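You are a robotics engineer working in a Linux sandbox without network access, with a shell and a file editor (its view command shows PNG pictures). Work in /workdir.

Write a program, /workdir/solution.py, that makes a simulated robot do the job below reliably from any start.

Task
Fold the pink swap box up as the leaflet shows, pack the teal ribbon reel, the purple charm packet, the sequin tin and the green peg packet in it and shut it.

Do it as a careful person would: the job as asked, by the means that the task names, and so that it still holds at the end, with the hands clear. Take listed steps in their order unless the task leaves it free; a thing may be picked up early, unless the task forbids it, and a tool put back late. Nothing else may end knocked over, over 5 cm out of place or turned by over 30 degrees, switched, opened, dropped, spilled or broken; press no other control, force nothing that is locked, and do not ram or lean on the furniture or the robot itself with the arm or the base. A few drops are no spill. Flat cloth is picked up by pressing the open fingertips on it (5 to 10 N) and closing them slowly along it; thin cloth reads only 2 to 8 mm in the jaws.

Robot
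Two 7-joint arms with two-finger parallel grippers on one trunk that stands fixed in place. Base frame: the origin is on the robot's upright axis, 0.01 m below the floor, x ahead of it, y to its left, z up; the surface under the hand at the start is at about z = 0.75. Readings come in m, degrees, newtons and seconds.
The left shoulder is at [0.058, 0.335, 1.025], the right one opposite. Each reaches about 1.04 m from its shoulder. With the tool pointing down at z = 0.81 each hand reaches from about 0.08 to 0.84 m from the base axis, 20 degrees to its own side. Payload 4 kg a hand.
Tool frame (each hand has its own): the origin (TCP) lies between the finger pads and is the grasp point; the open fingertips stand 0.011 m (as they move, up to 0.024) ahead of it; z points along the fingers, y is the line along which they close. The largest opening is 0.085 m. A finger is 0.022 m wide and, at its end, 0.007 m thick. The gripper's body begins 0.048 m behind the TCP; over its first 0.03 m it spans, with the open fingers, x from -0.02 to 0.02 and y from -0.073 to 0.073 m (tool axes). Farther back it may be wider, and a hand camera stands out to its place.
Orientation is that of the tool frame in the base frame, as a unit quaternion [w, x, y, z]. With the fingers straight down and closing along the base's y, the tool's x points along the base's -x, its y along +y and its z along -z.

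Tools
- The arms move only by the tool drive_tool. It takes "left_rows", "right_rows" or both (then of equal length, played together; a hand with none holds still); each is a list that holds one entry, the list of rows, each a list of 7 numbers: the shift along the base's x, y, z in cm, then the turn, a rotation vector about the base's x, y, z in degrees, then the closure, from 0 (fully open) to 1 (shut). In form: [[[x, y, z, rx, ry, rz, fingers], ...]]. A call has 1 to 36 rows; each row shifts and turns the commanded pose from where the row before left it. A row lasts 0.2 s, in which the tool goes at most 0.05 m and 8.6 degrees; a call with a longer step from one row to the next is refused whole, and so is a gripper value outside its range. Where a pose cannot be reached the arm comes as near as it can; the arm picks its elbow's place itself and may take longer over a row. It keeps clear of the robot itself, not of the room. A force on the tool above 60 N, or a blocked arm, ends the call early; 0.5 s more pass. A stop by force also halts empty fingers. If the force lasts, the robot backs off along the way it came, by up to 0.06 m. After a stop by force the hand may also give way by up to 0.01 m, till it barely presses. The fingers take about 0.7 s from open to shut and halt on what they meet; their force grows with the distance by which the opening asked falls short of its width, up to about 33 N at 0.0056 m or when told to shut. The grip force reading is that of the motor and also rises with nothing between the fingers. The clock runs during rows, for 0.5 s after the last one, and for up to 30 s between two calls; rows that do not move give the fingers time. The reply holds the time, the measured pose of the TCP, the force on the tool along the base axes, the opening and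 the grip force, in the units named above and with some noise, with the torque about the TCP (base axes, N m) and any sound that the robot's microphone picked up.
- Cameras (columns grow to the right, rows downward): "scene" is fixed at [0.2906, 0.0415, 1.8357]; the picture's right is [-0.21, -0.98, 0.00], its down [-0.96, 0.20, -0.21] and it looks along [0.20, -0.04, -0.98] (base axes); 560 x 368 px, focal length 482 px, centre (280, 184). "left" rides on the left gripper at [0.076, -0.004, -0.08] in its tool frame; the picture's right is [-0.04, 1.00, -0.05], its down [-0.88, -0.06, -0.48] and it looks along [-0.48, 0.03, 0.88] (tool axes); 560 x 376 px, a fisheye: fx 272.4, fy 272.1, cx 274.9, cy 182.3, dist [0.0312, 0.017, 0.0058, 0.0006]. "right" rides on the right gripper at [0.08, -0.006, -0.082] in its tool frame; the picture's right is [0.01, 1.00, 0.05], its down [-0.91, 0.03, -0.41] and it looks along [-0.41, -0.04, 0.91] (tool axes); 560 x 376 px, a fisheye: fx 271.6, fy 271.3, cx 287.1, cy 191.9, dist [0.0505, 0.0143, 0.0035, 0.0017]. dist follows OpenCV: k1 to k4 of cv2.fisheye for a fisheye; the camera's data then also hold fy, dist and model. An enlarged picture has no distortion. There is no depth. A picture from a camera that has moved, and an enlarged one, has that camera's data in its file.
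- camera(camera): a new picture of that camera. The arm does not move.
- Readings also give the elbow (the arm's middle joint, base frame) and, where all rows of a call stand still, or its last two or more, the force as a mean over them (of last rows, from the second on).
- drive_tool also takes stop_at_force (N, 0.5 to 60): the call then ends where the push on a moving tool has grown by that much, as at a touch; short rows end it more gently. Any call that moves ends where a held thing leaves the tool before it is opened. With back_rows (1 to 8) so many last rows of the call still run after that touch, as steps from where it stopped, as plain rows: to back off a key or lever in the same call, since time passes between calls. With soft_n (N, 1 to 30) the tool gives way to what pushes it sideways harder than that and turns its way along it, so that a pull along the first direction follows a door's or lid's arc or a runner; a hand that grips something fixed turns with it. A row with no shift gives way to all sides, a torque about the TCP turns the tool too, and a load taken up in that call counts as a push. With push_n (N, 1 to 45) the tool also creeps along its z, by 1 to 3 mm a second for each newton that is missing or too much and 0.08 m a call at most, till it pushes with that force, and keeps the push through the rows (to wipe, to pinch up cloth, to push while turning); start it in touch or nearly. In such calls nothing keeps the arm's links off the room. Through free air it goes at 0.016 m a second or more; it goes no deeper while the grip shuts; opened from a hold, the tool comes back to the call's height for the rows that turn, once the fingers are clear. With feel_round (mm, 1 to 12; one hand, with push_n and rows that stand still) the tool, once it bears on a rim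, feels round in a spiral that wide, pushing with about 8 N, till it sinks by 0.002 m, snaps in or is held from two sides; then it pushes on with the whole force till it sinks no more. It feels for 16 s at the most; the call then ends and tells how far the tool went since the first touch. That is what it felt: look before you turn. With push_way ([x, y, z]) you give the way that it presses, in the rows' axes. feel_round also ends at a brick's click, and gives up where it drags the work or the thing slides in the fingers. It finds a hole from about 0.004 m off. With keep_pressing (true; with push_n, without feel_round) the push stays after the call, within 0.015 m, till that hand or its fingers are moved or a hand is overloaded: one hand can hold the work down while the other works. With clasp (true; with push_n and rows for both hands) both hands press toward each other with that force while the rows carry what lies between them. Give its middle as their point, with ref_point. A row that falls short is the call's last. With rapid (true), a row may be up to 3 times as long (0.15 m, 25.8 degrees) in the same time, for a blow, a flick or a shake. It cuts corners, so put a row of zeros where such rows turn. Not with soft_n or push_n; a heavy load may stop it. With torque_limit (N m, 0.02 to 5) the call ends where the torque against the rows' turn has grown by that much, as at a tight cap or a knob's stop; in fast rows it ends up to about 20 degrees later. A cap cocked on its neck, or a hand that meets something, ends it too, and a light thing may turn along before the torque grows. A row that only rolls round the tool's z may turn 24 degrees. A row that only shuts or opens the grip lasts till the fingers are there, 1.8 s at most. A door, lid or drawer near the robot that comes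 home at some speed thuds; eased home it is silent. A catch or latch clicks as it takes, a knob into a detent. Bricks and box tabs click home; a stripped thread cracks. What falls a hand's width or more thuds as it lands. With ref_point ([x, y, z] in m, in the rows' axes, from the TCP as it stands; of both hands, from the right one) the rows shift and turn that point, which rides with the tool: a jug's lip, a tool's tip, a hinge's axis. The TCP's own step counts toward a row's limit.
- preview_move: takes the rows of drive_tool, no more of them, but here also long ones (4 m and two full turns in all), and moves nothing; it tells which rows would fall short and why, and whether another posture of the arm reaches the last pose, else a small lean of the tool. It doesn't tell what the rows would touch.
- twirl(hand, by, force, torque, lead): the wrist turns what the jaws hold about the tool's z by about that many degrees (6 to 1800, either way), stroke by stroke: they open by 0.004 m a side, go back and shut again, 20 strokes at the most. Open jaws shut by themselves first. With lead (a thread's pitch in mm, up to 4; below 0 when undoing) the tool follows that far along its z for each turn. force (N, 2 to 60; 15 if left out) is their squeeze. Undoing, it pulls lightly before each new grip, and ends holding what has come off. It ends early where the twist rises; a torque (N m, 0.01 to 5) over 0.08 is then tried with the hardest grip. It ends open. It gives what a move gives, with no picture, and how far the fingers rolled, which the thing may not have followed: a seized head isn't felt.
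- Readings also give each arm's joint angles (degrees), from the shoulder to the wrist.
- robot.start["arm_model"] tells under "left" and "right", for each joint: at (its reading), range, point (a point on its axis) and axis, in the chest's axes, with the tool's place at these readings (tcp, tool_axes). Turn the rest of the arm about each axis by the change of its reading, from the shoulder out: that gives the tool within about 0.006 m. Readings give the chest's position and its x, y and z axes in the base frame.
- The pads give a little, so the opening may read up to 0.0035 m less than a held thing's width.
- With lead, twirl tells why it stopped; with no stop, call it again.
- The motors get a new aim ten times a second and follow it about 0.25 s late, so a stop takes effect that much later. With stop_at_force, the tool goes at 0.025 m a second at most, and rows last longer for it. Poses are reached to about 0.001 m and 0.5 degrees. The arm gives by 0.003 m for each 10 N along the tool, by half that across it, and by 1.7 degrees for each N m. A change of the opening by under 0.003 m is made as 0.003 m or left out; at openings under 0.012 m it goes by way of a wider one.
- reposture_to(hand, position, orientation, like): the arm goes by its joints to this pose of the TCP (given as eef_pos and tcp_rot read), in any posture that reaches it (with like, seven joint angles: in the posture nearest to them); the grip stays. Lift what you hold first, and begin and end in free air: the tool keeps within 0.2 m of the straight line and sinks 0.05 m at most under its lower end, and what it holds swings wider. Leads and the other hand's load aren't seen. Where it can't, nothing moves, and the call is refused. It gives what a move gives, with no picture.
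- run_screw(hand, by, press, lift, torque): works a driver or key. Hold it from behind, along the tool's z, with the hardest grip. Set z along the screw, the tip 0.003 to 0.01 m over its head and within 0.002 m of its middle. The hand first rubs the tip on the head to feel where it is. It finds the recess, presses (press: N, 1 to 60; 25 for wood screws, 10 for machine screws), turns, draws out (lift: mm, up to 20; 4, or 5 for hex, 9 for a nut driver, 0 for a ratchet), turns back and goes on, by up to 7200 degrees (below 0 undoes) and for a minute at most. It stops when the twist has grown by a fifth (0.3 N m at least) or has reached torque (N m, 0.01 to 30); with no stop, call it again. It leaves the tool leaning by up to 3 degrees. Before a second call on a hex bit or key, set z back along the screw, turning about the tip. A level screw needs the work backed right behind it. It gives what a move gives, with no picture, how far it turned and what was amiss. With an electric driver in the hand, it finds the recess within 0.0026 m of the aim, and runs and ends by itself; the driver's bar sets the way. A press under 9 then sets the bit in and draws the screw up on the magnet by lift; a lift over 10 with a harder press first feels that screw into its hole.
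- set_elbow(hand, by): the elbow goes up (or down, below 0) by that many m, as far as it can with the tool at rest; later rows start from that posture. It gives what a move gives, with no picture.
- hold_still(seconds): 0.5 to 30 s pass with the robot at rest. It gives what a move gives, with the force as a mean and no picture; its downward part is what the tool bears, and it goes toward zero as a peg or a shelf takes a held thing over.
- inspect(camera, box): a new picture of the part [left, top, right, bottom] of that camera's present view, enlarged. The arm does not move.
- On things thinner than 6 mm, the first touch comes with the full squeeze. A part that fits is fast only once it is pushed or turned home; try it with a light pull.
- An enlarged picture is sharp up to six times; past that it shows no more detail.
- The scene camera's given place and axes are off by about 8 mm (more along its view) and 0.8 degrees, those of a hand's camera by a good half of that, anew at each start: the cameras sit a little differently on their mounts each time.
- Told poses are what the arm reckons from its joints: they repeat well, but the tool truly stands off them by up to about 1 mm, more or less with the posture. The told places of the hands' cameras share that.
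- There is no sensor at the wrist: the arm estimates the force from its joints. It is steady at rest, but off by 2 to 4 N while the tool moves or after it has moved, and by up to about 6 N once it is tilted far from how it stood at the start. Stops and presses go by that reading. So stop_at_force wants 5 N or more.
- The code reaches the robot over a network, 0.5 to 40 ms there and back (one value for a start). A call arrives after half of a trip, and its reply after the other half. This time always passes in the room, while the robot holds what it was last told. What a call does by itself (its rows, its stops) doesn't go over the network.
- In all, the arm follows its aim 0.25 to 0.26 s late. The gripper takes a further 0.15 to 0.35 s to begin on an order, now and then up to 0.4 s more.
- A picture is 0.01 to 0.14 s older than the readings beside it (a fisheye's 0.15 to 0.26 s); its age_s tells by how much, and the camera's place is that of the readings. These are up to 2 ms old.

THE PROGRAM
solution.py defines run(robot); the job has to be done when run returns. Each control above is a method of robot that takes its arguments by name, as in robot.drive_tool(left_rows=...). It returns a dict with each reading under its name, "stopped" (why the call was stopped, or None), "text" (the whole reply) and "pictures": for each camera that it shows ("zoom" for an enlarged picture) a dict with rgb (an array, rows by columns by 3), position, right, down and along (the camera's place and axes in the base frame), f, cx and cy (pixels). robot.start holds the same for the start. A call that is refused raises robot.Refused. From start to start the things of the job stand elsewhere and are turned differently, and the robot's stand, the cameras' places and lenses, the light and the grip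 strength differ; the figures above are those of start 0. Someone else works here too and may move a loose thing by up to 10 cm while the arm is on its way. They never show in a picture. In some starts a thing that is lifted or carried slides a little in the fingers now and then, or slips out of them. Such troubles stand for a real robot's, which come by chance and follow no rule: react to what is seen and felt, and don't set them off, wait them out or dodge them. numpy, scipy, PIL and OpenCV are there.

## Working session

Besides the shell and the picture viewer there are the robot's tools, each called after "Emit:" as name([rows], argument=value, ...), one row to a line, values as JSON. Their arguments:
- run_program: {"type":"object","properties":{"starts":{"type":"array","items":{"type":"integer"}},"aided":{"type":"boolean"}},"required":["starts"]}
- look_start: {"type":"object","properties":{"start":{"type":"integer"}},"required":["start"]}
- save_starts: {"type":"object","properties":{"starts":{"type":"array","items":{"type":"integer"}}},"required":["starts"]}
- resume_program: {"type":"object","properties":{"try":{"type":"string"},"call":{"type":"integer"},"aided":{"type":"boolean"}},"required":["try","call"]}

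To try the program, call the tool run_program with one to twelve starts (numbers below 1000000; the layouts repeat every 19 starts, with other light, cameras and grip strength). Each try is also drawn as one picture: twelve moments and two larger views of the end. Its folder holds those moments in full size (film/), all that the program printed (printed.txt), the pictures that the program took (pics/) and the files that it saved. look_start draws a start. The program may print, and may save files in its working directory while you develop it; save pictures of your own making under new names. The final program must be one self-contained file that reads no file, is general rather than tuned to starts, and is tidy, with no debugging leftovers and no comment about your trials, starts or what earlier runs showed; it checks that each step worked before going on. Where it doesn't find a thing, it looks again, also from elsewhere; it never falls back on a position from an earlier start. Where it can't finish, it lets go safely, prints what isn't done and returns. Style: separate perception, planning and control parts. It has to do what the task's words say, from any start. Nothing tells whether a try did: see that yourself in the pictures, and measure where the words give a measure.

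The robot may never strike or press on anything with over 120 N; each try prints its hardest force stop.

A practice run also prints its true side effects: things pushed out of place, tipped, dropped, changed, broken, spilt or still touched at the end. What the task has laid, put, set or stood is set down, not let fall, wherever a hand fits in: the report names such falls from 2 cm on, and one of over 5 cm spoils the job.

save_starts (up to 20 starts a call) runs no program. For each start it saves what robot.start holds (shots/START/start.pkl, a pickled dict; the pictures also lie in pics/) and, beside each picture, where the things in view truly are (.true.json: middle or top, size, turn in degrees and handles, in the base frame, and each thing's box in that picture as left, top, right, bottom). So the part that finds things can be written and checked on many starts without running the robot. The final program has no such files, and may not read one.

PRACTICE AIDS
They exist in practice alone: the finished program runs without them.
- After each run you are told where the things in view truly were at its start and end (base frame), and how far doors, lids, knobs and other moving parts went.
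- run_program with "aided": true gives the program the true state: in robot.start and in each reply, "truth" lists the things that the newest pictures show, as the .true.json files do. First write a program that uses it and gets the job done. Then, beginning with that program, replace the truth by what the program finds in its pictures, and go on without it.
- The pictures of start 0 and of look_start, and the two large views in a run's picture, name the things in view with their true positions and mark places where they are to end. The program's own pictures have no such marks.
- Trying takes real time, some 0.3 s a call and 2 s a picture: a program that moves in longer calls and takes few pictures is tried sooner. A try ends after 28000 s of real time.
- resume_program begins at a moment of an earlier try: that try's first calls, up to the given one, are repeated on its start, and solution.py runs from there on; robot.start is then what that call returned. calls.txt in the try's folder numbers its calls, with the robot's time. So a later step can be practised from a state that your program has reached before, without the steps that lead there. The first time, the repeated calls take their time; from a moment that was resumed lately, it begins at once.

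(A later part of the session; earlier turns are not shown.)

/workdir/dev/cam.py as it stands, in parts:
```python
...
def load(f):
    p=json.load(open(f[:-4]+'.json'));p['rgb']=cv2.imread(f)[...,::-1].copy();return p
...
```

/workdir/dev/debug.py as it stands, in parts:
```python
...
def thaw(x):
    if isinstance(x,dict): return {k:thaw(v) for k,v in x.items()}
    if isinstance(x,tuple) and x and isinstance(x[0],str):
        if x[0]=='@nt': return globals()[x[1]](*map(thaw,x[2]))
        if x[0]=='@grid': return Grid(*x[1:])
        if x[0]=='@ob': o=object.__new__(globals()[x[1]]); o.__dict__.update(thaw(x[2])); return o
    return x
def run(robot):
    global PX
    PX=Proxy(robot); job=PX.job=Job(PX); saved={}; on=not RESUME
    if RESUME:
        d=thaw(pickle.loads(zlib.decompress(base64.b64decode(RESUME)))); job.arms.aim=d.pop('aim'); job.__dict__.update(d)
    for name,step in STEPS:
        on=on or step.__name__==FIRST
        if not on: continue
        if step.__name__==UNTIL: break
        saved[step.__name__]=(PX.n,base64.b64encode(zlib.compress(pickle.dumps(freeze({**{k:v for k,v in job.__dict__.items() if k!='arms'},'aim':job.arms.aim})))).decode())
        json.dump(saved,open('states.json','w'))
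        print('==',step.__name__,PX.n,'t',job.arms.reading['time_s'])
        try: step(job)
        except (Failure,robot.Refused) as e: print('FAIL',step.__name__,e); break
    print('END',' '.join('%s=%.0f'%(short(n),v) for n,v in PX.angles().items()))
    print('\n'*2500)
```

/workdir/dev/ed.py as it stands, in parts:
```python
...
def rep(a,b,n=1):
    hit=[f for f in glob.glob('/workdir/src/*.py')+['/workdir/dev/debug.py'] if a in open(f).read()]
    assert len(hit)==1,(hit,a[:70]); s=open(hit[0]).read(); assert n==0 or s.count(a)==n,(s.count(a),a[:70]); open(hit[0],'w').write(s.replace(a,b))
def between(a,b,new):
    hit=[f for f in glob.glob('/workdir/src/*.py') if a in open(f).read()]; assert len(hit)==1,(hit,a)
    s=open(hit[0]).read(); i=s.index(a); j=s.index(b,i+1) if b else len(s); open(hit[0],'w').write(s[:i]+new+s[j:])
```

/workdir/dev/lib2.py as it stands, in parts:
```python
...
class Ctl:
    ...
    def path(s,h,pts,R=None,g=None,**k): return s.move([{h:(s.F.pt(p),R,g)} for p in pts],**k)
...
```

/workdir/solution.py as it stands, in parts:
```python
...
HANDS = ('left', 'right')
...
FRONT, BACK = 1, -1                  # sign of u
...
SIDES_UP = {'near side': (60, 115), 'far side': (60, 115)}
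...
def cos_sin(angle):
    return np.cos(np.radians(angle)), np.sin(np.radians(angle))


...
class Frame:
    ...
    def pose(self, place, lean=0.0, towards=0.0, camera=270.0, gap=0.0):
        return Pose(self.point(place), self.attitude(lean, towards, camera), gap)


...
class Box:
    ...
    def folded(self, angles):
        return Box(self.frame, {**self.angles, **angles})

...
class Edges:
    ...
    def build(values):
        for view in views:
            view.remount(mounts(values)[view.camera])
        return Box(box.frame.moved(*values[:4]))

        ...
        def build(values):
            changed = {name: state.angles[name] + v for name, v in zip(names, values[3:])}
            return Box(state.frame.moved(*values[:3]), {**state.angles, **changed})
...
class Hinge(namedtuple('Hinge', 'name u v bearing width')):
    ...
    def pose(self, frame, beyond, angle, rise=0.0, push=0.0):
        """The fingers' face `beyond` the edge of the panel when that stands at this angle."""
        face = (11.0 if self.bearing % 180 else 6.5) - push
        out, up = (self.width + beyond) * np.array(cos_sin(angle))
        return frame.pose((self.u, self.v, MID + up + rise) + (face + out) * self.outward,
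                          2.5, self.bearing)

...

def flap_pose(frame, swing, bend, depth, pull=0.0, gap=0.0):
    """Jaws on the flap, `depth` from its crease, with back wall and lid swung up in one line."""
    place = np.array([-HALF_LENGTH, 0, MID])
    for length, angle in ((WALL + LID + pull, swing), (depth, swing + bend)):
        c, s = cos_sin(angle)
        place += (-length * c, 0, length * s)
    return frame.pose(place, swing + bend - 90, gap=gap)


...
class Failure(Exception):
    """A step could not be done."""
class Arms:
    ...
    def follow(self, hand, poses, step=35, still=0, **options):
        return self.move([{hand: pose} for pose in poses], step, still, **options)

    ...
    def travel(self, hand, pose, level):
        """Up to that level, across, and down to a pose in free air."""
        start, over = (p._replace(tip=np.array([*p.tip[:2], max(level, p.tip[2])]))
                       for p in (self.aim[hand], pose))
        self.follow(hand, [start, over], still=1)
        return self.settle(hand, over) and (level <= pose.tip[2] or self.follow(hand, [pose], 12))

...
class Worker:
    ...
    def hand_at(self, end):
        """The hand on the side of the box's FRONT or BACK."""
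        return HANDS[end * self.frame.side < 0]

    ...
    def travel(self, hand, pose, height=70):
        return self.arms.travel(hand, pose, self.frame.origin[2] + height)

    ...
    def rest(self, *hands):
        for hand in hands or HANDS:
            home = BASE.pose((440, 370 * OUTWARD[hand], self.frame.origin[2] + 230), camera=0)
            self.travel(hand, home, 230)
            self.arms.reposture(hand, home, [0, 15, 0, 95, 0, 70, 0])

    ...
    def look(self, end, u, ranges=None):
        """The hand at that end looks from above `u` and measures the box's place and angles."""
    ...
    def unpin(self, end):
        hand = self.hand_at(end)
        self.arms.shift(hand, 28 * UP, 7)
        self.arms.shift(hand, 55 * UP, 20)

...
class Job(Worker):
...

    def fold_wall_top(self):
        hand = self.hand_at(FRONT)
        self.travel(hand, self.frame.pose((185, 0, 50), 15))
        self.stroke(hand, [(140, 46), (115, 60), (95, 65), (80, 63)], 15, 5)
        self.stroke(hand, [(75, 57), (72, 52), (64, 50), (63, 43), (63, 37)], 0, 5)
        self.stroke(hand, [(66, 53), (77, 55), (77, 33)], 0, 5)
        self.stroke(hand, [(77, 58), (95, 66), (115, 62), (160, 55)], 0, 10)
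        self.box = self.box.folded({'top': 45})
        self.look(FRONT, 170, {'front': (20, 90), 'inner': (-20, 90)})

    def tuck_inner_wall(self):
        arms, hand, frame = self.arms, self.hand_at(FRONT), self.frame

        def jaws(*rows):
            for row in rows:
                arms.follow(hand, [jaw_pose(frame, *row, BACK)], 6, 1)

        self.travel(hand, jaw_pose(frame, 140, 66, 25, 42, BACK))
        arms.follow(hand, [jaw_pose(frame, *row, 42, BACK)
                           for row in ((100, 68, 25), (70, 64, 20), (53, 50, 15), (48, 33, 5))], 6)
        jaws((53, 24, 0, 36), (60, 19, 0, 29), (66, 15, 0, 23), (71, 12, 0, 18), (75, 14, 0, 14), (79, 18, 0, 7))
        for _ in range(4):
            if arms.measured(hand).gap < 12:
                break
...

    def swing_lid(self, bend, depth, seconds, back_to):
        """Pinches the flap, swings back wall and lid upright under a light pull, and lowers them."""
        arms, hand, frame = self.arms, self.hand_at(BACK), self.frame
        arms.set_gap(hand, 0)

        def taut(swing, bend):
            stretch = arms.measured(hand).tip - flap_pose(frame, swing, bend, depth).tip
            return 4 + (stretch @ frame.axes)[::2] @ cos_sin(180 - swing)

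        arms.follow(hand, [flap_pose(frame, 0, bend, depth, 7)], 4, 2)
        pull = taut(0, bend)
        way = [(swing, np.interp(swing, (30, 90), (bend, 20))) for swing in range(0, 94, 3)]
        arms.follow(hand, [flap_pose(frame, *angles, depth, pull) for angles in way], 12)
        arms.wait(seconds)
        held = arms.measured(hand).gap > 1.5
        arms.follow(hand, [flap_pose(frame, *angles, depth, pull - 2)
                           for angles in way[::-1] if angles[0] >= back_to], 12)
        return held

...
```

```bash
cd /workdir && cat src/20_box_vision.py src/30_table_vision.py; cat dev/build.py dev/sum.sh dev/log.sh dev/ed.py; ls runs | tail -20
```

```text
# ======================================================================================
# Perception
# ======================================================================================

class View:
    """A picture with its camera.  `mount` corrects the camera's turn and place, in its axes."""

    def __init__(self, camera, picture, mount=None):
        self.camera, self.rgb = camera, np.asarray(picture['rgb'], np.float32)
        self.told_place = 1000.0 * np.array(picture['position'])
        self.told_axes = np.array([picture[k] for k in ('right', 'down', 'along')], float).T
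        self.focal = np.array([picture['f'], picture.get('fy', picture['f'])])
        self.centre = np.array([picture['cx'], picture['cy']]) - 0.5
        self.fisheye = picture['dist'] if picture.get('model') == 'fisheye' else None
        self.remount(np.zeros(6) if mount is None else mount)
        self.pinkness = np.log(cv2.GaussianBlur(self.rgb, (0, 0), 0.7) + 12) @ np.float32([1, -2, 1])

    def remount(self, mount):
        self.axes = self.told_axes @ turn(mount[:3])
        self.place = self.told_place + self.told_axes @ mount[3:]

    def project(self, points):
        seen = (points - self.place) @ self.axes
        if self.fisheye is None:
            return self.centre + self.focal * seen[..., :2] / np.maximum(seen[..., 2:], 1.0)
        radius = np.hypot(seen[..., :1], seen[..., 1:2]) + 1e-9
        angle = np.arctan2(radius, seen[..., 2:])
        angle = angle * np.polyval([*self.fisheye[::-1], 1.0], angle ** 2)
        return self.centre + self.focal * seen[..., :2] * angle / radius

    def covers(self, pixels, margin=2):
        size = np.array(self.rgb.shape[1::-1])
        return np.all((pixels >= margin) & (pixels <= size - 1 - margin), axis=-1)


def sample(image, pixels):
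    """The image at a two-dimensional array of pixel positions."""
    return cv2.remap(image, pixels.astype(np.float32), None, cv2.INTER_LINEAR,
                     borderMode=cv2.BORDER_REPLICATE)


class Grid:
    """A level grid of points: rows run along the base's x and columns along its y."""

    def __init__(self, middle, half_x, half_y, step):
        self.step = step
        x, y = (step * np.arange(-(half // step), half // step + 1) for half in (half_x, half_y))
        self.points = np.stack(np.meshgrid(x, y, [0.0], indexing='ij'), -1)[:, :, 0] + middle
        self.shape = self.points.shape[:2]

    def cells(self, points):
        """(column, row) of each point."""
        return ((np.asarray(points)[..., :2] - self.points[0, 0, :2]) / self.step)[..., ::-1]

    def point(self, cell):
        return self.points[0, 0] + self.step * np.array([cell[1], cell[0], 0])

    def fill(self, polygons):
        mask = np.zeros(self.shape, np.uint8)
        for polygon in polygons:
            cv2.fillPoly(mask, [np.round(16 * self.cells(polygon)).astype(np.int32)], 1, shift=4)
        return mask


def match_silhouette(views, box, reach, turns):
    """The box shifted and turned to where its silhouette is pinkest against its surroundings."""
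    middle = box.frame.point((0, 0, CARD))
    patch, area = Grid(middle, 380, 380, 5), Grid(middle, 380 + reach, 380 + reach, 5)
    maps = []
    for view in views:
        pixels = view.project(area.points)
        pink, covered = np.clip(sample(view.pinkness, pixels), -0.6, 0.8), view.covers(pixels)
        maps.append(np.float32((pink - np.median(pink[covered]) - 0.15) * covered))
    best_score, best = -np.inf, box
    for angle in turns:
        outlines, score = Box(box.frame.moved(dyaw=angle), box.angles).outlines(), 0.0
        for view, pink in zip(views, maps):
            eye = view.place
            inside = patch.fill([eye + (p - eye) * (eye[2] - middle[2])
                                 / np.maximum(eye[2] - p[:, 2:], 20) for p in outlines])
            ring = cv2.dilate(inside, np.ones((9, 9), np.uint8)) - inside
            band = inside - 0.75 * cv2.erode(inside, np.ones((9, 9), np.uint8))
            weights = np.float32(band / band.sum() - ring / ring.sum())
            score = score + cv2.matchTemplate(pink, weights, cv2.TM_CCORR)
        if score.max() > best_score:
            shift = np.array(np.unravel_index(score.argmax(), score.shape)) - len(score) // 2
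            best_score = score.max()
            best = Box(box.frame.moved(*(area.step * shift), angle), box.angles)
    return best


class Edges:
    """Compares states of the box with one view: pink has to end where a visible face ends."""

    def __init__(self, view, box):
        self.view = view
        chosen = self.visible(box)
        pixels, normals = self.trace(box, chosen)
        self.pink = np.zeros_like(view.pinkness)
        if len(chosen) >= 20:
            profiles = self.profiles(view.pinkness, pixels, normals, np.array([-7, 7]))
            high, low = np.percentile(profiles[:, 0], 60), np.percentile(profiles[:, 1], 25)
            span = max(high - low, 0.2)
            self.pink = np.float32(np.clip(1 + (view.pinkness - high) / span, 0, 1))

    def facing(self, box):
        """Per panel: 1 if the camera sees its inner face, -1 if its outer one."""
        return np.sign(np.einsum('ij,ij->i', self.view.place - box.origins, box.axes[:, :, 2]) - MID)

    def places(self, box, chosen):
        panel = BORDER_PANEL[chosen]
        lift = (CARD - MID) * self.facing(box)[panel] * (BORDER_BEYOND[chosen] < 0)
        flat = BORDER_PLACE[chosen] + lift[:, None] * UP
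        return box.origins[panel] + np.einsum('nij,nj->ni', box.axes[panel], flat)

    def visible(self, box, panels=None):
        """The border points in sight that lie on a cut edge or on the ridge of a fold."""
        facing = self.facing(box)
        wanted = (BORDER_BEYOND < 0) | (facing[BORDER_PANEL] < facing[BORDER_BEYOND])
        if panels is not None:
            wanted &= np.isin(BORDER_PANEL, [NAMES.index(name) for name in panels])
        chosen = np.flatnonzero(wanted)
        places = self.places(box, chosen)
        return chosen[self.view.covers(self.view.project(places), 4)
                      & ~box.hides(places, self.view.place, BORDER_PANEL[chosen])]

    def trace(self, box, chosen):
        """Pixels of border points and the directions in the picture that lead off their faces."""
        view, panel, places = self.view, BORDER_PANEL[chosen], self.places(box, chosen)
        faces = box.axes[panel, :, 2] * self.facing(box)[panel, None]
        along = np.cross(faces, np.einsum('nij,nj->ni', box.axes[panel], BORDER_NORMAL[chosen]))
        pixels = view.project(places)
        normals = (view.project(places + along) - pixels)[:, ::-1] * [-1, 1]
        normals /= np.linalg.norm(normals, axis=1, keepdims=True) + 1e-9
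        ridge = (CARD - MID) * view.focal[0] / np.linalg.norm(places - view.place, axis=1)
        return pixels + normals * (ridge * (BORDER_BEYOND[chosen] >= 0))[:, None], normals

    @staticmethod
    def profiles(image, pixels, normals, offsets):
        if not len(pixels):
            return np.zeros((0, len(offsets)))
        return sample(image, pixels[:, None] + normals[:, None] * offsets[None, :, None])

    def support(self, box, panels=None):
        """Per visible border point, how sharply the pink ends there (up to 1)."""
        profiles = self.profiles(self.pink, *self.trace(box, self.visible(box, panels)),
                                 np.array([-1.5, 1.5]))
        return profiles[:, 0] - profiles[:, 1]

    def find(self, box, reach):
        """Border points near which the pink ends, the pixels where it does, and their normals."""
        chosen = self.visible(box)
        pixels, normals = self.trace(box, chosen)
        offsets = np.arange(-reach - 1.5, reach + 1.6, 0.5)
        profiles = self.profiles(self.pink, pixels, normals, offsets)
        drops, offsets = profiles[:, :-4] - profiles[:, 4:], offsets[2:-2]
        peaks = 1 + np.argmax((drops * (1 - 0.4 * (offsets / reach) ** 2))[:, 1:-1], axis=1)
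        before, top, after = (drops[np.arange(len(peaks)), peaks + k] for k in (-1, 0, 1))
        shifts = offsets[peaks] + np.clip(
            0.25 * (after - before) / np.maximum(2 * top - before - after, 1e-3), -0.5, 0.5)
        found = top > 0.25
        return chosen[found], (pixels + normals * shifts[:, None])[found], normals[found]

    def misses(self, box, found):
        chosen, targets, normals = found
        return np.einsum('ij,ij->i', self.trace(box, chosen)[0] - targets, normals)


def fit_edges(edges, build, spreads, reaches):
    """Robust Gauss-Newton fit.  `build` makes a Box of the unknowns, whose priors are `spreads`."""
    spreads = np.array(spreads, float)
    unknowns = np.zeros(len(spreads))
    for reach in reaches:
        box = build(unknowns)
        found = [e.find(box, reach) for e in edges]

        def misses(values):
            state = build(values)
            return np.concatenate([e.misses(state, f) for e, f in zip(edges, found)])

        miss = misses(unknowns)
        slopes = np.column_stack([(misses(unknowns + 0.01 * unit) - miss) / 0.01
                                  for unit in np.eye(len(spreads))])
        slopes[np.abs(slopes) > 20] = 0          # a panel seen edge-on has changed its face
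        step = np.zeros(len(spreads))
        for scale in (1.0, 0.5, 0.25, 0.25):
            weights = 1 / (1 + ((miss + slopes @ step) / (scale * reach + 0.3)) ** 2) ** 2
            step = -np.linalg.solve((slopes.T * weights) @ slopes + np.diag(spreads ** -2),
                                    slopes.T @ (weights * miss) + unknowns / spreads ** 2)
        unknowns = unknowns + step
    return build(unknowns), unknowns


def agreement(edges, box, panels=None):
    """The share of the visible border that the pictures bear out."""
    support = np.concatenate([e.support(box, panels) for e in edges])
    return np.sum(support > 0.3) / max(len(support), 8)


def find_blank(views, table_z):
    """The flat blank, anywhere on the table."""
    box = match_silhouette(views, Box(Frame((520, 0, table_z), 0)), 450, range(0, 360, 8))
    return match_silhouette(views, box, 30, range(-6, 7, 2))


def calibrate(views, box, height_spread):
    """Fits the flat blank and the cameras' mounts together: (box, mounts, least agreement)."""
    cameras = sorted({view.camera for view in views})
    edges = [Edges(view, box) for view in views]

    def mounts(values):
        return dict(zip(cameras, values[4:].reshape(-1, 6)))

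    def build(values):
        for view in views:
            view.remount(mounts(values)[view.camera])
        return Box(box.frame.moved(*values[:4]))

    spreads = [30, 30, 10, height_spread] + [0.25, 0.25, 0.25, 2, 2, 5] * len(cameras)
    fitted, values = fit_edges(edges, build, spreads, (14, 10, 6, 4, 2, 2))
    return fitted, mounts(values), min(agreement([e], fitted) for e in edges)


def track_box(views, box, ranges):
    """The box's present state and its agreement with the views.

    `ranges` holds the least and greatest angle of each panel to be measured, parents first.
    """
    def refine(edges, state, names, reaches):
        def build(values):
            changed = {name: state.angles[name] + v for name, v in zip(names, values[3:])}
            return Box(state.frame.moved(*values[:3]), {**state.angles, **changed})
        return fit_edges(edges, build, [3, 3, 1] + [3] * len(names), reaches)[0]

    def measure(state):
        edges = [Edges(view, state) for view in views]
        for reaches in ((12, 6, 3), (3, 2)):
            state = refine(edges, state, [], reaches)
            for name, (low, high) in ranges.items():
                trials = [state.folded({name: a}) for a in np.arange(low, high + 1, 2.0)]
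                scores = [sum(e.support(t, branch(name)).sum() for e in edges) for t in trials]
                state = trials[np.argmax(scores)]
        state = refine(edges, state, list(ranges), (3, 2))
        return state, agreement(edges, state)

    result = measure(box)
    rough = match_silhouette(views[:1], result[0], 130, range(-24, 25, 6))
    if np.linalg.norm(rough.frame.origin - result[0].frame.origin) > 8:
        moved = measure(Box(rough.frame, box.angles))
        if moved[1] > 1.15 * result[1]:
            return moved
    return result


Kind = namedtuple('Kind', 'round colour threshold')
KINDS = {                            # colour: weights of log R, G and B; see `tint`
    'teal ribbon reel': Kind(True, (-1, 0.5, 0.5), 0.48),
    'purple charm packet': Kind(False, (-0.5, -0.5, 1), 0.17),
    'sequin tin': Kind(True, (0.5, 0.5, -1), 0.40),
    'green peg packet': Kind(False, (-1, 1, 0), 0.50),
}
ITEM_HEIGHT, ROUND_WIDTH = 19.0, 49.0
Item = namedtuple('Item', 'name place yaw length width quality')


def card_colour(view, box):
    """Log RGB of the flat blank.  It serves as this camera's colour standard."""
    flat = np.stack(np.meshgrid(np.arange(-280, 130, 10), np.arange(-70, 71, 10), CARD), -1)
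    colours = sample(view.rgb, view.project(box.frame.point(flat[:, :, 0])))
    return np.log(np.median(colours, axis=(0, 1)) + 12)


def find_blobs(view, standard, name, grid):
    """Patches of this item's colour on the grid, each as an Item with the quality of its shape."""
    kind = KINDS[name]
    colours = np.log(cv2.GaussianBlur(view.rgb, (0, 0), 0.7) + 12) - standard
    tops, feet = view.project(grid.points + ITEM_HEIGHT * UP), view.project(grid.points)
    tint = np.float32(colours @ kind.colour)
    strength = sample(tint, tops) * view.covers(tops)
    if not kind.round:               # only the footprint is coloured at both heights
        strength = np.minimum(strength, sample(tint, feet))
    blueness = sample(np.float32(colours @ (0, -1, 1)), tops)
    around = cv2.blur(strength, (int(100 / grid.step),) * 2)
    contrast = cv2.blur(strength, (int(24 / grid.step),) * 2) - around
    peaks = (contrast == ndimage.maximum_filter(contrast, int(50 / grid.step))) & (contrast > 0.1)
    for cell in map(tuple, np.argwhere(peaks & (contrast + around > kind.threshold))):
        labels = ndimage.label(ndimage.binary_fill_holes(
            strength > around[cell] + 0.5 * contrast[cell]))[0]
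        if not labels[cell]:
            continue
        patch = labels == labels[cell]
        hull = cv2.convexHull(np.float32(grid.points[patch][:, :2]))
        middle, size, yaw = cv2.minAreaRect(hull)
        length, width = np.sort(size)[::-1] + grid.step
        fullness = cv2.contourArea(hull) / max(size[0] * size[1], 1)
        usual = (34, 34, 0.8) if kind.round else (58, 36, 0.96)
        misfit = np.sum(((np.array([length, width, fullness]) - usual) / (9, 7, 0.15)) ** 2)
        if kind.colour[0] == -1:     # teal is the bluer one of the two greenish things
            misfit += max(0, (np.median(blueness[patch]) + 0.14) / (-0.07 if kind.round else 0.07)) ** 2
        yield Item(name, np.array([*middle, grid.points[0, 0, 2]]),
                   yaw + 90 * (size[1] > size[0]), length, width, np.exp(-misfit / 2))


def find_item(views, standards, name, grid):
    """The best sighting of the item on the grid, or None.  Views that agree back each other."""
    blobs = [blob for view in views for blob in find_blobs(view, standards[view.camera], name, grid)]

    def backing(blob):
        return blob.quality + sum(other.quality for other in blobs
                                  if np.linalg.norm(other.place - blob.place) < 25)
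    return max((blob for blob in blobs if blob.quality > 0.05), key=backing, default=None)


class Table:
    """Where the table top is bare, and the line of its edge on the robot's side."""

    def __init__(self, views, box):
        self.grid = grid = Grid((560, 0, box.frame.origin[2]), 400, 760, 4)
        blank = grid.fill(box.outlines()) > 0
        distance = grid.step * ndimage.distance_transform_edt(~blank)
        seeds = (distance > 12) & (distance < 30)
        self.bare = np.any([self.bare_in(view, seeds) for view in views], axis=0)
        self.normal, self.offset = self.near_edge(self.bare | (distance < 12), distance < 12)

    def bare_in(self, view, seeds):
        """Smooth areas that reach the seeds, and have the colour that prevails there."""
        colours = np.log(cv2.GaussianBlur(view.rgb, (0, 0), 1.3) + 12)
        slopes = np.linalg.norm(np.hypot(*np.gradient(colours, axis=(0, 1))), axis=-1)
        pixels = view.project(self.grid.points)
        colours, slopes, covered = sample(colours, pixels), sample(slopes, pixels), view.covers(pixels)
        seeds = seeds & covered
        colours -= np.median(colours[seeds], axis=0)
        brightness = colours.mean(axis=-1)
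        hue = np.linalg.norm(colours - brightness[..., None], axis=-1)
        smooth = slopes < 0.012 + 2.5 * np.percentile(slopes[seeds], 40)
        labels = ndimage.label(ndimage.binary_opening(
            smooth & covered & (hue < 0.13) & (abs(brightness) < 0.5), iterations=3))[0]
        counts = np.bincount(labels[seeds & (hue < 0.05) & (abs(brightness) < 0.2)])
        return (labels > 0) & np.isin(labels, np.flatnonzero(counts > 0.08 * counts.sum()))

    def near_edge(self, top, ignored):
        """The line across which the top sets in most sharply."""
        best = (-np.inf, None, None)
        for angle in np.arange(-25, 25.1, 0.5):
            normal = np.array([*cos_sin(angle), 0])
            bins = np.clip(self.grid.points[~ignored] @ normal / 4, 0, None).astype(int)
            counts = np.bincount(bins, top[~ignored], 160)[:160]
            rise = counts[3:] - 2 * counts[:-3]
            best = max(best, (rise.max(), normal, 4.0 * rise.argmax()), key=lambda b: b[0])
        return best[1:]

    def depth(self, points):
        """How far points lie beyond the near edge."""
        return np.asarray(points) @ self.normal - self.offset

import sys,glob,json
# build.py final | build.py dev [until] [run first]
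s=''.join(open(f).read() for f in sorted(glob.glob('/workdir/src/*.py'))).rstrip()+'\n'
if sys.argv[1]=='dev':
    a=sys.argv[2:]+[None]*3; N,R=0,None
    if a[1]: N,R=json.load(open(glob.glob(f'/workdir/runs/{a[1]}*/states.json')[0]))[a[2]]; print('resume at call',N)
    s+=f'import zlib\nUNTIL={a[0]!r}; FIRST={a[2]!r}; N0={N}; RESUME={R!r}\n'+open('/workdir/dev/debug.py').read()
open('/workdir/solution.py','w').write(s); compile(s,'solution.py','exec')
#!/bin/bash
for d in /workdir/runs/$1_*; do echo "$(basename $d): $(grep -c LOOK $d/printed.txt) looks; $(grep -E '^(FAIL|END|Stopped)' $d/printed.txt | tr '\n' ' ')"; grep -E '^   >' $d/printed.txt | grep -v click | cut -c6-110 | sort | uniq -c | head -${2:-3}; done
#!/bin/bash
# log.sh run_start from_step [to_step]: compact log
f=$(ls -d /workdir/runs/$1)/printed.txt
sed -n "/^== $2/,/^== ${3:-zzz}/p" $f | grep -v '^$' | grep -v -E '^[0-9]+ (rest|look|overviews|survey|sight|unpin) ' | grep -E -v '^[0-9]+ [a-z_]+ . -?[0-9]+,-?[0-9]+,-?[0-9]+ e -?[012],-?[012],-?[012] F -?[0-4],-?[0-4],-?[0-4]( g[0-9.]+/0)?  \[[^]]*\] $'
import glob
def rep(a,b,n=1):
    hit=[f for f in glob.glob('/workdir/src/*.py')+['/workdir/dev/debug.py'] if a in open(f).read()]
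    assert len(hit)==1,(hit,a[:70]); s=open(hit[0]).read(); assert n==0 or s.count(a)==n,(s.count(a),a[:70]); open(hit[0],'w').write(s.replace(a,b))
def between(a,b,new):
    hit=[f for f in glob.glob('/workdir/src/*.py') if a in open(f).read()]; assert len(hit)==1,(hit,a)
    s=open(hit[0]).read(); i=s.index(a); j=s.index(b,i+1) if b else len(s); open(hit[0],'w').write(s[:i]+new+s[j:])
046_start20
046_start21
046_start22
046_start23
046_start25
046_start27
046_start29
046_start30
046_start32
046_start34
046_start35
046_start37
047_start0
048_start0
048_start3
048_start4
048_start8
049_start3
049_start4
049_start8
```

```bash
cd /workdir && for s in 3 4 8; do echo "--- $s"; dev/log.sh 049_start$s fold_wall_top raise_back_wall | cut -c1-170; done
```

```text
--- 3
== fold_wall_top 230 t 492.8
233 fold_wall l 80,0,64 e 0,0,1 F 2,-1,-1  [-1 0 1 y0] NFE=99 top=32 front=91 inner=3 FFE=96
234 fold_wall l 69,-1,55 e 6,-1,18 F 17,8,32  [-3 -1 1 y0] NFE=119 NS=83 top=63 front=93 inner=13 FS=82 FFE=109
235 fold_wall l 72,-2,49 e -5,-2,16 F -1,6,24  [-3 -1 1 y0] NFE=89 NS=90 top=95 front=86 FS=90 FFE=89
236 fold_wall l 159,1,56 e -1,1,1 F -4,-1,-1  [-2 -1 1 y0] NFE=87 top=48 front=50 inner=4 FS=87 FFE=85
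238 LOOK fit 0.42 [0 -1 1 y0] moved 2 front 49/50 inner 10/4
== tuck_inner_wall 238 t 511.6
241 tuck_inne l 68,0,33 e -1,0,5 F 2,2,7 g45.0/3  [0 -1 1 y0] NFE=90 top=97 front=90 inner=13 FS=90 FFE=93
242 tuck_inne l 71,0,29 e 0,0,7 F 3,0,10 g38.4/4  [0 -1 1 y0] inner=33
243 tuck_inne l 74,0,25 e 0,0,8 F 3,1,12 g31.3/5  [0 -1 1 y0] inner=52 FFE=90
244 tuck_inne l 76,0,25 e -1,0,11 F 1,3,17 g27.3/11  [0 -1 1 y0] inner=58
245 tuck_inne l 76,0,25 e -4,0,14 F 3,3,21 g26.0/29  [0 -1 1 y0] 
246 tuck_inne l 79,0,27 e -3,0,13 F 2,4,21 g18.9/16  [0 -1 1 y0] 
247 tuck_inne l 80,0,27 e -2,0,9 F 1,2,10 g18.0/38  [0 -1 1 y0] inner=62
248 tuck_inne l 80,0,27 e -2,0,17 F 3,9,27 g18.0/37  [0 -1 1 y0] 
249 tuck_inne l 80,-1,27 e -2,-1,7 F 0,-1,10 g18.0/37  [0 -1 1 y0] 
250 tuck_inne l 80,-1,27 e -2,-1,17 F 3,9,27 g18.0/38  [0 -1 1 y0] top=95 inner=64
251 tuck_inne l 80,-1,27 e -2,-1,7 F 0,1,12 g17.7/38  [0 -1 1 y0] top=93 inner=67
252 tuck_inne l 80,-1,27 e -2,-1,17 F 4,8,24 g17.0/38  [0 -1 1 y0] top=91 inner=70
253 tuck_inne l 81,-1,26 e -2,-1,7 F 0,0,10 g16.7/36  [0 -1 1 y0] top=86 inner=77
254 tuck_inne l 81,-1,26 e -2,-1,17 F 3,4,26 g16.1/34  [0 -1 1 y0] top=83 inner=82
255 tuck_inne l 81,-1,27 e -1,-1,7 F 1,2,7 g14.9/30  [0 -1 1 y0] top=78 inner=90
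256 tuck_inne l 81,1,18 e -2,1,1 F -3,2,-2 g18.0/10  [1 -1 1 y0] top=82 inner=84
257 tuck_inne l 82,0,17 e -2,0,2 F -3,0,0 g27.3/1  [1 -1 1 y0] front=88 inner=76
258 tuck_inne l 83,1,67 e -1,1,1 F -2,-2,-2 g27.3/0  [2 0 1 y0] NFE=87 top=57 front=51 inner=46 FS=87 FFE=85
259 tuck_inne l 82,1,67 e -1,1,1 F -2,-2,-2  [2 0 1 y0] front=46
260 tuck_inne l 78,0,52 e -3,0,11 F -1,4,18  [2 0 1 y0] top=62 inner=60 FS=91 FFE=88
261 tuck_inne l 80,1,71 e -1,1,1 F -2,-1,-3  [2 0 1 y0] top=57 inner=46 FS=87 FFE=84
263 LOOK fit 0.41 [-1 0 1 y0] moved 4 NS 92/90 FS 87/87 front 45/45
FAIL tuck_inner_wall the inner wall is not locked
END flap=0 NW=0 lid=-0 FW=0 NBE=86 back=0 NFE=87 FBE=85 NS=90 top=57 front=45 inner=46 FS=87 FFE=84
--- 4
== fold_wall_top 180 t 392.7
183 fold_wall l 80,1,63 e 0,1,0 F 3,0,4  [-1 1 0 y0] top=38 FFE=93 front=89 NFE=91
184 fold_wall l 74,1,55 e 11,1,18 F 24,6,46  [-1 1 0 y0] inner=29 top=53 FFE=100 front=92 NFE=106 FS=82
185 fold_wall l 74,0,49 e -3,0,16 F 0,5,35  [-1 1 0 y0] inner=25 top=90 FFE=89 front=84 NFE=89 NS=90 FS=90
186 fold_wall l 160,1,55 e 0,1,0 F -1,0,0  [-1 1 0 y0] inner=11 top=46 FFE=86 front=49 NFE=87 FS=88
188 LOOK fit 0.50 [-1 2 0 y0] moved 1 front 50/49 inner 14/11
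== tuck_inner_wall 188 t 411.7
191 tuck_inne l 68,1,30 e 0,1,2 F 1,-1,6 g45.2/1  [-1 2 0 y0] inner=21 top=96 FFE=92 front=90 NFE=90 FS=90
192 tuck_inne l 70,1,26 e -1,1,4 F 1,0,10 g39.3/4  [-1 2 0 y0] inner=39 top=98 FFE=90
   > stopped in row 2 (left hand): the held thing left the tool; the commanded pose is now the measured one
193 tuck_inne l 73,1,22 e -2,1,4 F 1,0,2 g34.8/15 STOP [-1 2 0 y0] inner=58
194 tuck_inne l 73,0,22 e -4,0,8 F -4,5,17 g34.8/15  [0 2 0 y0] 
195 tuck_inne l 74,0,22 e -6,0,11 F -6,7,23 g34.5/14  [0 2 0 y-1] 
196 tuck_inne l 75,-1,22 e -7,-1,8 F -5,6,17 g34.1/14  [1 1 0 y-1] inner=60
197 tuck_inne l 77,-1,22 e -5,-1,4 F -5,3,8 g33.5/18  [3 1 0 y-1] 
198 tuck_inne l 77,-1,22 e -5,-1,12 F -4,6,24 g34.1/18  [3 1 0 y-1] 
199 tuck_inne l 79,-1,22 e -4,-1,3 F -3,1,4 g33.5/17  [4 1 0 y-1] 
200 tuck_inne l 79,-1,22 e -4,-1,13 F -2,5,26 g33.5/18  [4 1 0 y-1] 
201 tuck_inne l 79,-1,22 e -4,-1,3 F -4,1,4 g33.1/17  [4 1 0 y-1] 
202 tuck_inne l 79,-1,22 e -4,-1,13 F 0,6,27 g33.5/18  [4 1 0 y-1] 
203 tuck_inne l 79,-1,22 e -4,-1,3 F -3,2,5 g33.5/17  [4 1 0 y-1] 
204 tuck_inne l 79,-1,22 e -4,-1,13 F 0,6,27 g33.5/17  [4 1 0 y-1] inner=62
205 tuck_inne l 79,-1,22 e -4,-1,3 F -3,1,5 g33.1/16  [4 1 0 y-1] 
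206 tuck_inne l 79,-1,22 e -5,-1,6 F -3,2,11 g33.1/16  [4 1 0 y-1] 
207 tuck_inne l 79,-1,23 e -5,-1,7 F -3,1,14 g33.1/17  [4 1 0 y-1] 
   > stopped in row 3 (left hand): the held thing left the tool; the commanded pose is now the measured one
208 tuck_inne l 83,0,49 e 0,0,-16 F 2,-1,-1 g27.6/1 STOP [6 1 2 y0 t1] inner=41 top=72 front=85
209 tuck_inne l 84,-1,49 e 0,0,0 F 3,-1,-1 g13.3/22  [2 1 1 y0 t1] inner=54 top=79 front=89
210 tuck_inne l 81,-1,47 e 0,-1,6 F 2,0,14 g12.7/21  [-3 1 0 y0] top=84
211 tuck_inne l 79,0,68 e -2,0,-2 F -3,-3,-5 g12.7/22  [0 1 11 y0 t7] top=78 front=85 back=7
   > stopped in row 4 (left hand): the held thing left the tool; the commanded pose is now the measured one
214 LOOK fit 0.48 [-2 3 0 y0] moved 5 NS 90/90 FS 91/88 front 53/51
FAIL tuck_inner_wall the inner wall is not locked
END inner=35 FW=0 top=57 lid=-0 FFE=86 front=51 flap=0 FBE=87 back=0 NW=0 NFE=87 NS=90 NBE=84 FS=88
--- 8
== fold_wall_top 181 t 382.3
184 fold_wall r 81,0,64 e 1,0,1 F 2,0,2  [0 0 0 y0] top=31 FFE=95 front=91 NFE=91
185 fold_wall r 73,-2,55 e 10,-2,18 F 18,9,37  [0 -1 0 y0] inner=43 top=47 FFE=99 NFE=113 FS=82
186 fold_wall r 71,-2,45 e -6,-2,12 F -5,2,21  [0 -1 0 y0] top=84 FFE=89 front=85 NFE=89 NS=90 FS=90
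187 fold_wall r 160,-1,55 e 0,-1,0 F -1,0,-1  [0 -1 0 y0] inner=20 top=42 FFE=85 front=50 NFE=87 FS=87
189 LOOK fit 0.43 [1 -1 0 y0] moved 1 front 48/50 inner 19/20
== tuck_inner_wall 189 t 401.0
192 tuck_inne r 68,-1,30 e -1,-1,1 F -1,0,2 g42.0/0  [1 -1 0 y0] inner=34 top=83 FFE=94 front=90 NFE=90
   > stopped in row 3 (right hand): the held thing left the tool; the commanded pose is now the measured one
193 tuck_inne r 71,-1,25 e 0,-1,3 F -2,0,2 g36.4/1 STOP [1 -1 0 y0] inner=38 top=93 FFE=90 FS=90
194 tuck_inne r 75,-2,20 e 0,-2,2 F 0,-1,5 g29.1/3  [1 -1 0 y0] inner=47 top=98
195 tuck_inne r 78,-1,16 e 1,-1,2 F 0,-1,4 g22.0/2  [1 -1 0 y0] inner=64 top=95
196 tuck_inne r 79,-1,16 e -1,-1,4 F -2,3,11 g22.0/13  [1 -1 0 y0] 
197 tuck_inne r 79,0,16 e -3,0,2 F -3,0,8 g20.4/21  [1 -1 0 y0] inner=72 top=90
198 tuck_inne r 81,0,17 e -1,0,0 F -4,0,0 g18.8/30  [2 0 1 y0] inner=80 top=85
199 tuck_inne r 81,0,16 e -2,0,6 F -1,4,12 g18.8/29  [2 0 0 y0] 
200 tuck_inne r 82,0,19 e -1,0,-1 F -4,-1,-2 g17.2/25  [2 0 2 y0 t1] inner=88 top=80
201 tuck_inne r 82,-1,16 e 0,-1,6 F -1,3,16 g16.8/24  [3 -1 0 y0] inner=90 top=78
202 tuck_inne r 84,-1,19 e 1,-1,-1 F 1,-1,-2 g10.8/13  [2 -1 2 y0 t1] inner=108 top=70
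207 tuck_inne r 81,0,53 e 0,0,12 F 1,5,23  [2 -1 0 y0] 
210 LOOK fit 0.49 [2 0 0 y0] moved 1 NS 91/90 FS 91/90 front 89/90
== raise_back_wall 216 t 442.8
```

```bash
cd /workdir && cat > dev/build.py <<'E'
import sys,glob,json
# build.py final | build.py dev [until] [run[,run..] first]
s=''.join(open(f).read() for f in sorted(glob.glob('/workdir/src/*.py'))).rstrip()+'\n'
if sys.argv[1]=='dev':
    a=sys.argv[2:]+[None]*3; R=[]
    for pat in (a[1] or '').split(','):
        for f in sorted(glob.glob(f'/workdir/runs/{pat}/states.json')) if pat else []:
            d=json.load(open(f))
            if a[2] in d: R.append(d[a[2]]); print(f.split('/')[3],'resume at call',R[-1][0])
    s+=f'import zlib\nUNTIL={a[0]!r}; FIRST={a[2]!r}; N0=0; RESUME={R!r}\n'+open('/workdir/dev/debug.py').read()
open('/workdir/solution.py','w').write(s); compile(s,'solution.py','exec')
E
cat > /tmp/e.py <<'E'
import sys; sys.path.insert(0,'/workdir/dev')
from ed import *
rep("""        d=thaw(pickle.loads(zlib.decompress(base64.b64decode(RESUME)))); job.arms.aim=d.pop('aim'); job.__dict__.update(d)
""","""        PX.n,d=min(((n,thaw(pickle.loads(zlib.decompress(base64.b64decode(b))))) for n,b in RESUME),key=lambda x:sum(np.linalg.norm(x[1]['aim'][h].tip-job.arms.aim[h].tip) for h in HANDS)+abs(x[1].get('t_',robot.start['time_s'])-robot.start['time_s']))
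        job.arms.aim=d.pop('aim'); job.__dict__.update(d)
""")
rep("""'aim':job.arms.aim})))""","""'aim':job.arms.aim,'t_':job.arms.reading['time_s']})))""")
rep("""def flap_pose(""",'''def tuck_pose(frame, u, z, lean=0.0):
    """A shut hand with its flat side to the front wall, and that side's lower edge at (u, z)."""
    c, s = cos_sin(lean)
    return frame.pose((u - 11 * c, 0, z + 11 * s), lean, camera=0)


def flap_pose(''')
between("    def fold_wall_top(self):","    def swing_lid(",'''    def fold_wall_top(self):
        arms, hand, frame = self.arms, self.hand_at(FRONT), self.frame

        def tuck(*rows, step=5, still=0):
            for row in rows:
                arms.follow(hand, [tuck_pose(frame, *row)], step, still)

        self.travel(hand, tuck_pose(frame, 200, 48, 15))
        tuck((152, 44, 15), (127, 58, 15), (107, 63, 15), (93, 62, 10), (90, 57), (87, 53), (92, 55), (92, 35))
        tuck((90, 53), (70, 54), (47, 52), (46, 42), (48, 33), (52, 24, -2), (57, 18, -4), (63, 14, -6),
             (72, 15, -6), (80, 17, -6), (88, 19, -6), (94, 22, -6))
        for _ in range(3):
            tuck((94, 6, -6), (94, 24, -6))
        tuck((94, 6, -6), (70, 12, -6), (70, 62), (92, 62), (92, 41), (92, 70))
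        self.box = self.box.folded({'front': 90, 'top': 90, 'inner': 90, 'near front ear': 90, 'far front ear': 90})

    def tuck_inner_wall(self):
        if self.look(FRONT, 150, {**SIDES_UP, 'front': (40, 100)})['front'] < 80:
            raise Failure('the inner wall is not locked')
        self.unpin(BACK)
        self.rest()

''')
E
python3 /tmp/e.py && python3 dev/build.py dev raise_back_wall '049_*' fold_wall_top && cat dev/smoke.py | head -50
```

```text
049_start3 resume at call 230
049_start4 resume at call 180
049_start8 resume at call 181
# runs solution.py against a kinematic mock with stubbed vision; random failures exercise the retry paths
import sys,io,contextlib,pickle,os,glob,json,random,traceback,numpy as np,cv2
from scipy.spatial.transform import Rotation as R
os.makedirs('/tmp/smoke',exist_ok=True); os.chdir('/tmp/smoke')
src=open('/workdir/solution.py').read(); P=sorted(glob.glob('/workdir/runs/047_start0/pics/*.png'))[3:9]
class Refused(Exception): pass
class Mock:
    Refused=Refused
    def __init__(s,p):
        s.s=dict(pickle.load(open('/workdir/shots/0/start.pkl','rb')),text='',stopped=None); s.start=dict(s.s); s.k=0; s.p=p; s.c={h:np.array(s.s[h+'_eef_pos']) for h in('left','right')}
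    def drive_tool(s,**k):
        for h in s.c:
            for r in k.get(h+'_rows',[[]])[0]:
                json.dumps(r); assert np.linalg.norm(r[:3])<5 and np.linalg.norm(r[3:6])<8.6 and 0<=r[6]<=1,r
                s.c[h]=s.c[h]+np.array(r[:3])/100; q=R.from_rotvec(np.radians(r[3:6]))*R.from_quat(np.roll(s.s[h+'_tcp_rot'],-1))
                s.s[h+'_tcp_rot']=np.roll(q.as_quat(),1); s.s[h+'_eef_pos']=np.maximum(s.c[h],(-9,-9,.7527-.024*q.as_matrix()[2,2])); s.s[h+'_finger_gap']=.085*(1-r[6])+.0028; s.s[h+'_grasp_force']=20
        return dict(s.s,stopped='x' if random.random()<s.p/8 else None,text='heard: click, click')
    def reposture_to(s,hand,position,orientation,like): json.dumps([position,orientation,like]); s.c[hand]=s.s[hand+'_eef_pos']=np.array(position); s.s[hand+'_tcp_rot']=orientation; return dict(s.s)
    def hold_still(s,seconds): assert .5<=seconds<=30; return dict(s.s)
    def camera(s,camera):
        f=P[s.k] if s.k<6 else P[camera=='right']; s.k+=1; p=json.load(open(f[:-4]+'.json')); p['rgb']=cv2.imread(f)[...,::-1]; return dict(pictures={camera:p},text='')
cache={}
for t in range(int(sys.argv[1]) if len(sys.argv)>1 else 1):
    random.seed(t); p=0 if t==0 else .15; G={}; exec(compile(src,'/workdir/solution.py','exec'),G); pre='_' if '_track' in G else ''
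    if t==0 and pre and G['RESUME']: G['RESUME']=None
    def track(views,box,ranges):
        good=lambda n,lo,hi:(min(hi,88) if hi>=80 else 30 if hi>40 else 0) if n!='flap' or hi<80 else 62
        return box.folded({n:good(n,*r) if random.random()>p else random.uniform(*r) for n,r in ranges.items()}),(.7 if random.random()>p else .1)
    G['_track' if pre else 'track_box']=track
    def fi(views,st,name,grid,f=G['_fi' if pre else 'find_item']):
        if grid.shape[1]>400:
            if name not in cache: cache[name]=tuple(f(views,st,name,grid))
            return G['Item'](*cache[name])
        return G['Item'](*cache[name])._replace(place=grid.points.mean((0,1))) if random.random()>p else None
    G['_fi' if pre else 'find_item']=fi
    o=io.StringIO()
    try:
        with contextlib.redirect_stdout(o): G['run'](Mock(p))
    except Exception: traceback.print_exc(); break
    print(t,[l[:90] for l in o.getvalue().split('\n') if l.startswith(('FAIL','Stopped','Not'))] or 'ok')
```

```bash
cd /workdir && python3 dev/smoke.py 1
```

```text
0 ok
```

Emit:
resume_program(try="049_start4", call=180, aided=true)

```text
start 4: the program ran to its end; ended at 444 s after 36 calls; force stops 0; side effects: swap box is still touched; picture: runs/050_start4/film.png
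truly, at the start (base frame, m): pink swap box middle [0.403, 0.144, 0.74], turned 176.0 degrees; teal ribbon reel middle [0.498, -0.17, 0.748], turned 130.0 degrees; pink swap box inside top [0.403, 0.143, 0.742], turned 176.0 degrees; purple charm packet middle [0.349, 0.444, 0.748], turned -146.0 degrees; sequin tin middle [0.609, 0.437, 0.749], turned -64.0 degrees; green peg packet middle [0.589, -0.348, 0.748], turned 144.0 degrees; pink swap box inner wall middle [0.416, 0.309, 0.74], turned to 0.0 degrees (shut 90.0, open 0.0); pink swap box left lid wing middle [0.482, -0.082, 0.74], turned to 0.0 degrees (shut 90.0, open 0.0); pink swap box wall top middle [0.414, 0.282, 0.74], turned to -0.0 degrees (shut 90.0, open 0.0); pink swap box lid middle [0.387, -0.071, 0.74], turned to 0.0 degrees (shut 90.0, open 0.0); pink swap box left front ear middle [0.517, 0.249, 0.74], turned to -0.0 degrees (shut 90.0, open 0.0); pink swap box front wall middle [0.412, 0.255, 0.74], turned to -0.0 degrees (shut 90.0, open 0.0); pink swap box lid flap middle [0.38, -0.172, 0.74], turned to 0.0 degrees (shut 90.0, open 0.0); pink swap box left back ear middle [0.5, 0.027, 0.74], turned to 0.0 degrees (shut 90.0, open 0.0); pink swap box back wall middle [0.395, 0.034, 0.74], turned to -0.0 degrees (shut 90.0, open 0.0); pink swap box right lid wing middle [0.292, -0.067, 0.74], turned to 0.0 degrees (shut 90.0, open 0.0)
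truly, at the end (base frame, m): pink swap box middle [0.425, 0.051, 0.74], turned -178.0 degrees; teal ribbon reel middle [0.458, -0.453, 0.748], turned 109.0 degrees; pink swap box inside top [0.425, 0.049, 0.742], turned -178.0 degrees; purple charm packet middle [0.349, 0.444, 0.748], turned -146.0 degrees; sequin tin middle [0.609, 0.437, 0.749], turned -64.0 degrees; green peg packet middle [0.578, -0.46, 0.748], turned 180.0 degrees; pink swap box left back ear middle [0.483, -0.032, 0.765], turned to 86.8 degrees (shut 90.0, open 0.0); pink swap box right back ear middle [0.373, -0.037, 0.764], turned to 84.6 degrees (shut 90.0, open 0.0); pink swap box back wall middle [0.429, -0.06, 0.74], turned to 0.0 degrees (shut 90.0, open 0.0); pink swap box left side middle [0.507, 0.054, 0.764], turned to 88.1 degrees (shut 90.0, open 0.0); pink swap box right side middle [0.343, 0.048, 0.764], turned to 90.1 degrees (shut 90.0, open 0.0); pink swap box inner wall middle [0.421, 0.152, 0.795], turned to 43.4 degrees (shut 90.0, open 0.0); pink swap box wall top middle [0.421, 0.171, 0.777], turned to 55.5 degrees (shut 90.0, open 0.0); pink swap box right front ear middle [0.37, 0.134, 0.764], turned to 86.8 degrees (shut 90.0, open 0.0); pink swap box left front ear middle [0.475, 0.139, 0.765], turned to 84.8 degrees (shut 90.0, open 0.0); pink swap box front wall middle [0.421, 0.155, 0.757], turned to 44.2 degrees (shut 90.0, open 0.0)
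truly, parts that move: pink swap box inner wall turns from 90 (shut) to 0 (open) degrees: 0 at the start, 0 to 80.6 on the way, 43.4 at the end; pink swap box left lid wing turns from 90 (shut) to 0 (open) degrees: 0 at the start, 0 to 0 on the way, 0 at the end; pink swap box wall top turns from 90 (shut) to 0 (open) degrees: -0 at the start, -0 to 98.3 on the way, 55.5 at the end; pink swap box lid turns from 90 (shut) to 0 (open) degrees: 0 at the start, -0.1 to 0 on the way, -0 at the end; pink swap box left front ear turns from 90 (shut) to 0 (open) degrees: -0 at the start, -38.4 to 142.9 on the way, 84.8 at the end; pink swap box front wall turns from 90 (shut) to 0 (open) degrees: -0 at the start, -0 to 91.1 on the way, 44.2 at the end; pink swap box lid flap turns from 90 (shut) to 0 (open) degrees: 0 at the start, 0 to 0 on the way, 0 at the end; pink swap box left back ear turns from 90 (shut) to 0 (open) degrees: 0 at the start, -38.3 to 162.1 on the way, 86.8 at the end
```

```bash
cd /workdir && grep -v '^$' runs/050_start4/printed.txt | cut -c1-150
```

```text
== fold_wall_top 180 t 392.7
181 fold_wall l 190,0,69 e 1,0,-1 F 1,-2,2  [-1 1 0 y0] FBE=87 NBE=85 NS=85 FS=80 inner=3 NFE=80 FFE=76 front=34 top=28
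182 fold_wall l 191,0,50 e 1,0,-1 F 0,-2,1  [-1 1 0 y0] 
183 fold_wall l 142,0,46 e 0,0,-1 F 2,-2,0  [-1 1 0 y0] front=39 top=30
184 fold_wall l 117,0,60 e 0,0,-1 F 1,-2,-1  [-1 1 0 y0] NFE=85 FFE=83 front=63
185 fold_wall l 97,1,65 e 1,1,-1 F 4,-2,0  [-1 1 0 y0] NFE=88 FFE=87 front=80 top=32
186 fold_wall l 83,0,64 e 1,0,0 F 3,0,2  [-1 1 0 y0] inner=5 NFE=93 FFE=96 front=91 top=40
187 fold_wall l 78,0,60 e -1,0,3 F 2,0,10  [-1 1 0 y0] FS=82 inner=10 NFE=96 FFE=98 top=56
188 fold_wall l 77,0,56 e 1,0,3 F 4,1,12  [-1 1 0 y0] FS=84 inner=12 NFE=99 top=64
189 fold_wall l 80,0,57 e -1,0,2 F 1,0,7  [-1 1 0 y0] NFE=94 FFE=94 front=88 top=67
190 fold_wall l 79,0,51 e -2,0,16 F 3,6,37  [-1 1 0 y0] NS=90 FS=90 inner=4 NFE=92 FFE=92 top=96
191 fold_wall l 79,0,53 e 0,0,0 F 1,0,3  [-1 1 0 y0] NFE=90 FFE=89 top=84
192 fold_wall l 59,1,53 e 0,1,-1 F 3,1,2  [-1 1 0 y0] inner=6 front=90 top=81
193 fold_wall l 37,1,52 e 1,1,0 F 4,0,3  [-1 1 0 y0] top=83
194 fold_wall l 35,1,42 e 0,1,0 F 0,-1,5  [-1 1 0 y0] inner=10 top=95
195 fold_wall l 37,0,34 e 0,0,1 F -1,1,7  [-1 1 0 y0] inner=19 top=98
196 fold_wall l 41,0,25 e 0,0,1 F 0,-1,6  [-1 1 0 y0] inner=35
197 fold_wall l 45,0,19 e -1,0,1 F -2,-2,5  [-1 1 0 y0] inner=46
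198 fold_wall l 51,1,13 e -2,1,1 F -2,-2,5  [-1 1 0 y0] inner=58
199 fold_wall l 55,1,15 e -6,1,1 F -9,-2,2  [1 1 0 y0] inner=63 top=96
200 fold_wall l 59,1,17 e -10,1,1 F -13,0,3  [4 1 0 y0] 
201 fold_wall l 65,0,20 e -12,0,2 F -17,-1,3  [8 1 0 y0] 
202 fold_wall l 69,0,23 e -14,0,2 F -19,0,0  [11 1 0 y0] inner=65
203 fold_wall l 68,0,20 e -15,0,15 F -17,6,32  [11 1 0 y0] 
204 fold_wall l 70,0,22 e -13,0,-1 F -19,-1,-4  [13 1 0 y0] top=94
205 fold_wall l 70,0,19 e -13,0,14 F -15,5,30  [13 1 0 y0] 
206 fold_wall l 71,0,22 e -12,0,-1 F -17,-2,-4  [13 1 0 y0] inner=68
207 fold_wall l 70,-1,18 e -13,-1,14 F -13,4,28  [13 1 0 y0] 
208 fold_wall l 73,0,21 e -10,0,-2 F -13,-2,-4  [14 1 0 y0] inner=80 top=85
209 fold_wall l 71,-1,15 e -12,-1,10 F -13,-1,20  [14 1 0 y0] 
210 fold_wall l 60,1,10 e 1,1,-1 F 1,-1,2  [13 1 0 y0] inner=68 front=88
211 fold_wall l 59,1,62 e 0,1,0 F 1,0,-1  [12 1 0 y0] FS=88 inner=44 NFE=87 FFE=86 front=52 top=56
212 fold_wall l 81,0,61 e 0,0,-1 F 0,0,-1  [12 1 0 y0] front=45
213 fold_wall l 82,0,41 e 1,0,0 F 1,-2,3  [12 1 0 y0] 
214 fold_wall l 81,0,70 e 0,0,0 F 1,-2,0  [11 2 0 y0] 
== tuck_inner_wall 214 t 439.9
215 look l 151,15,150 e 1,0,0 F 1,-2,0  [11 2 0 y0] 
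216 LOOK fit 0.47 [-2 2 0 y0] moved 13 NS 90/90 FS 91/88 front 47/44
FAIL tuck_inner_wall the inner wall is not locked
END FBE=87 NBE=85 back=0 NS=90 FS=88 inner=43 NFE=87 FFE=85 front=44 top=56
```

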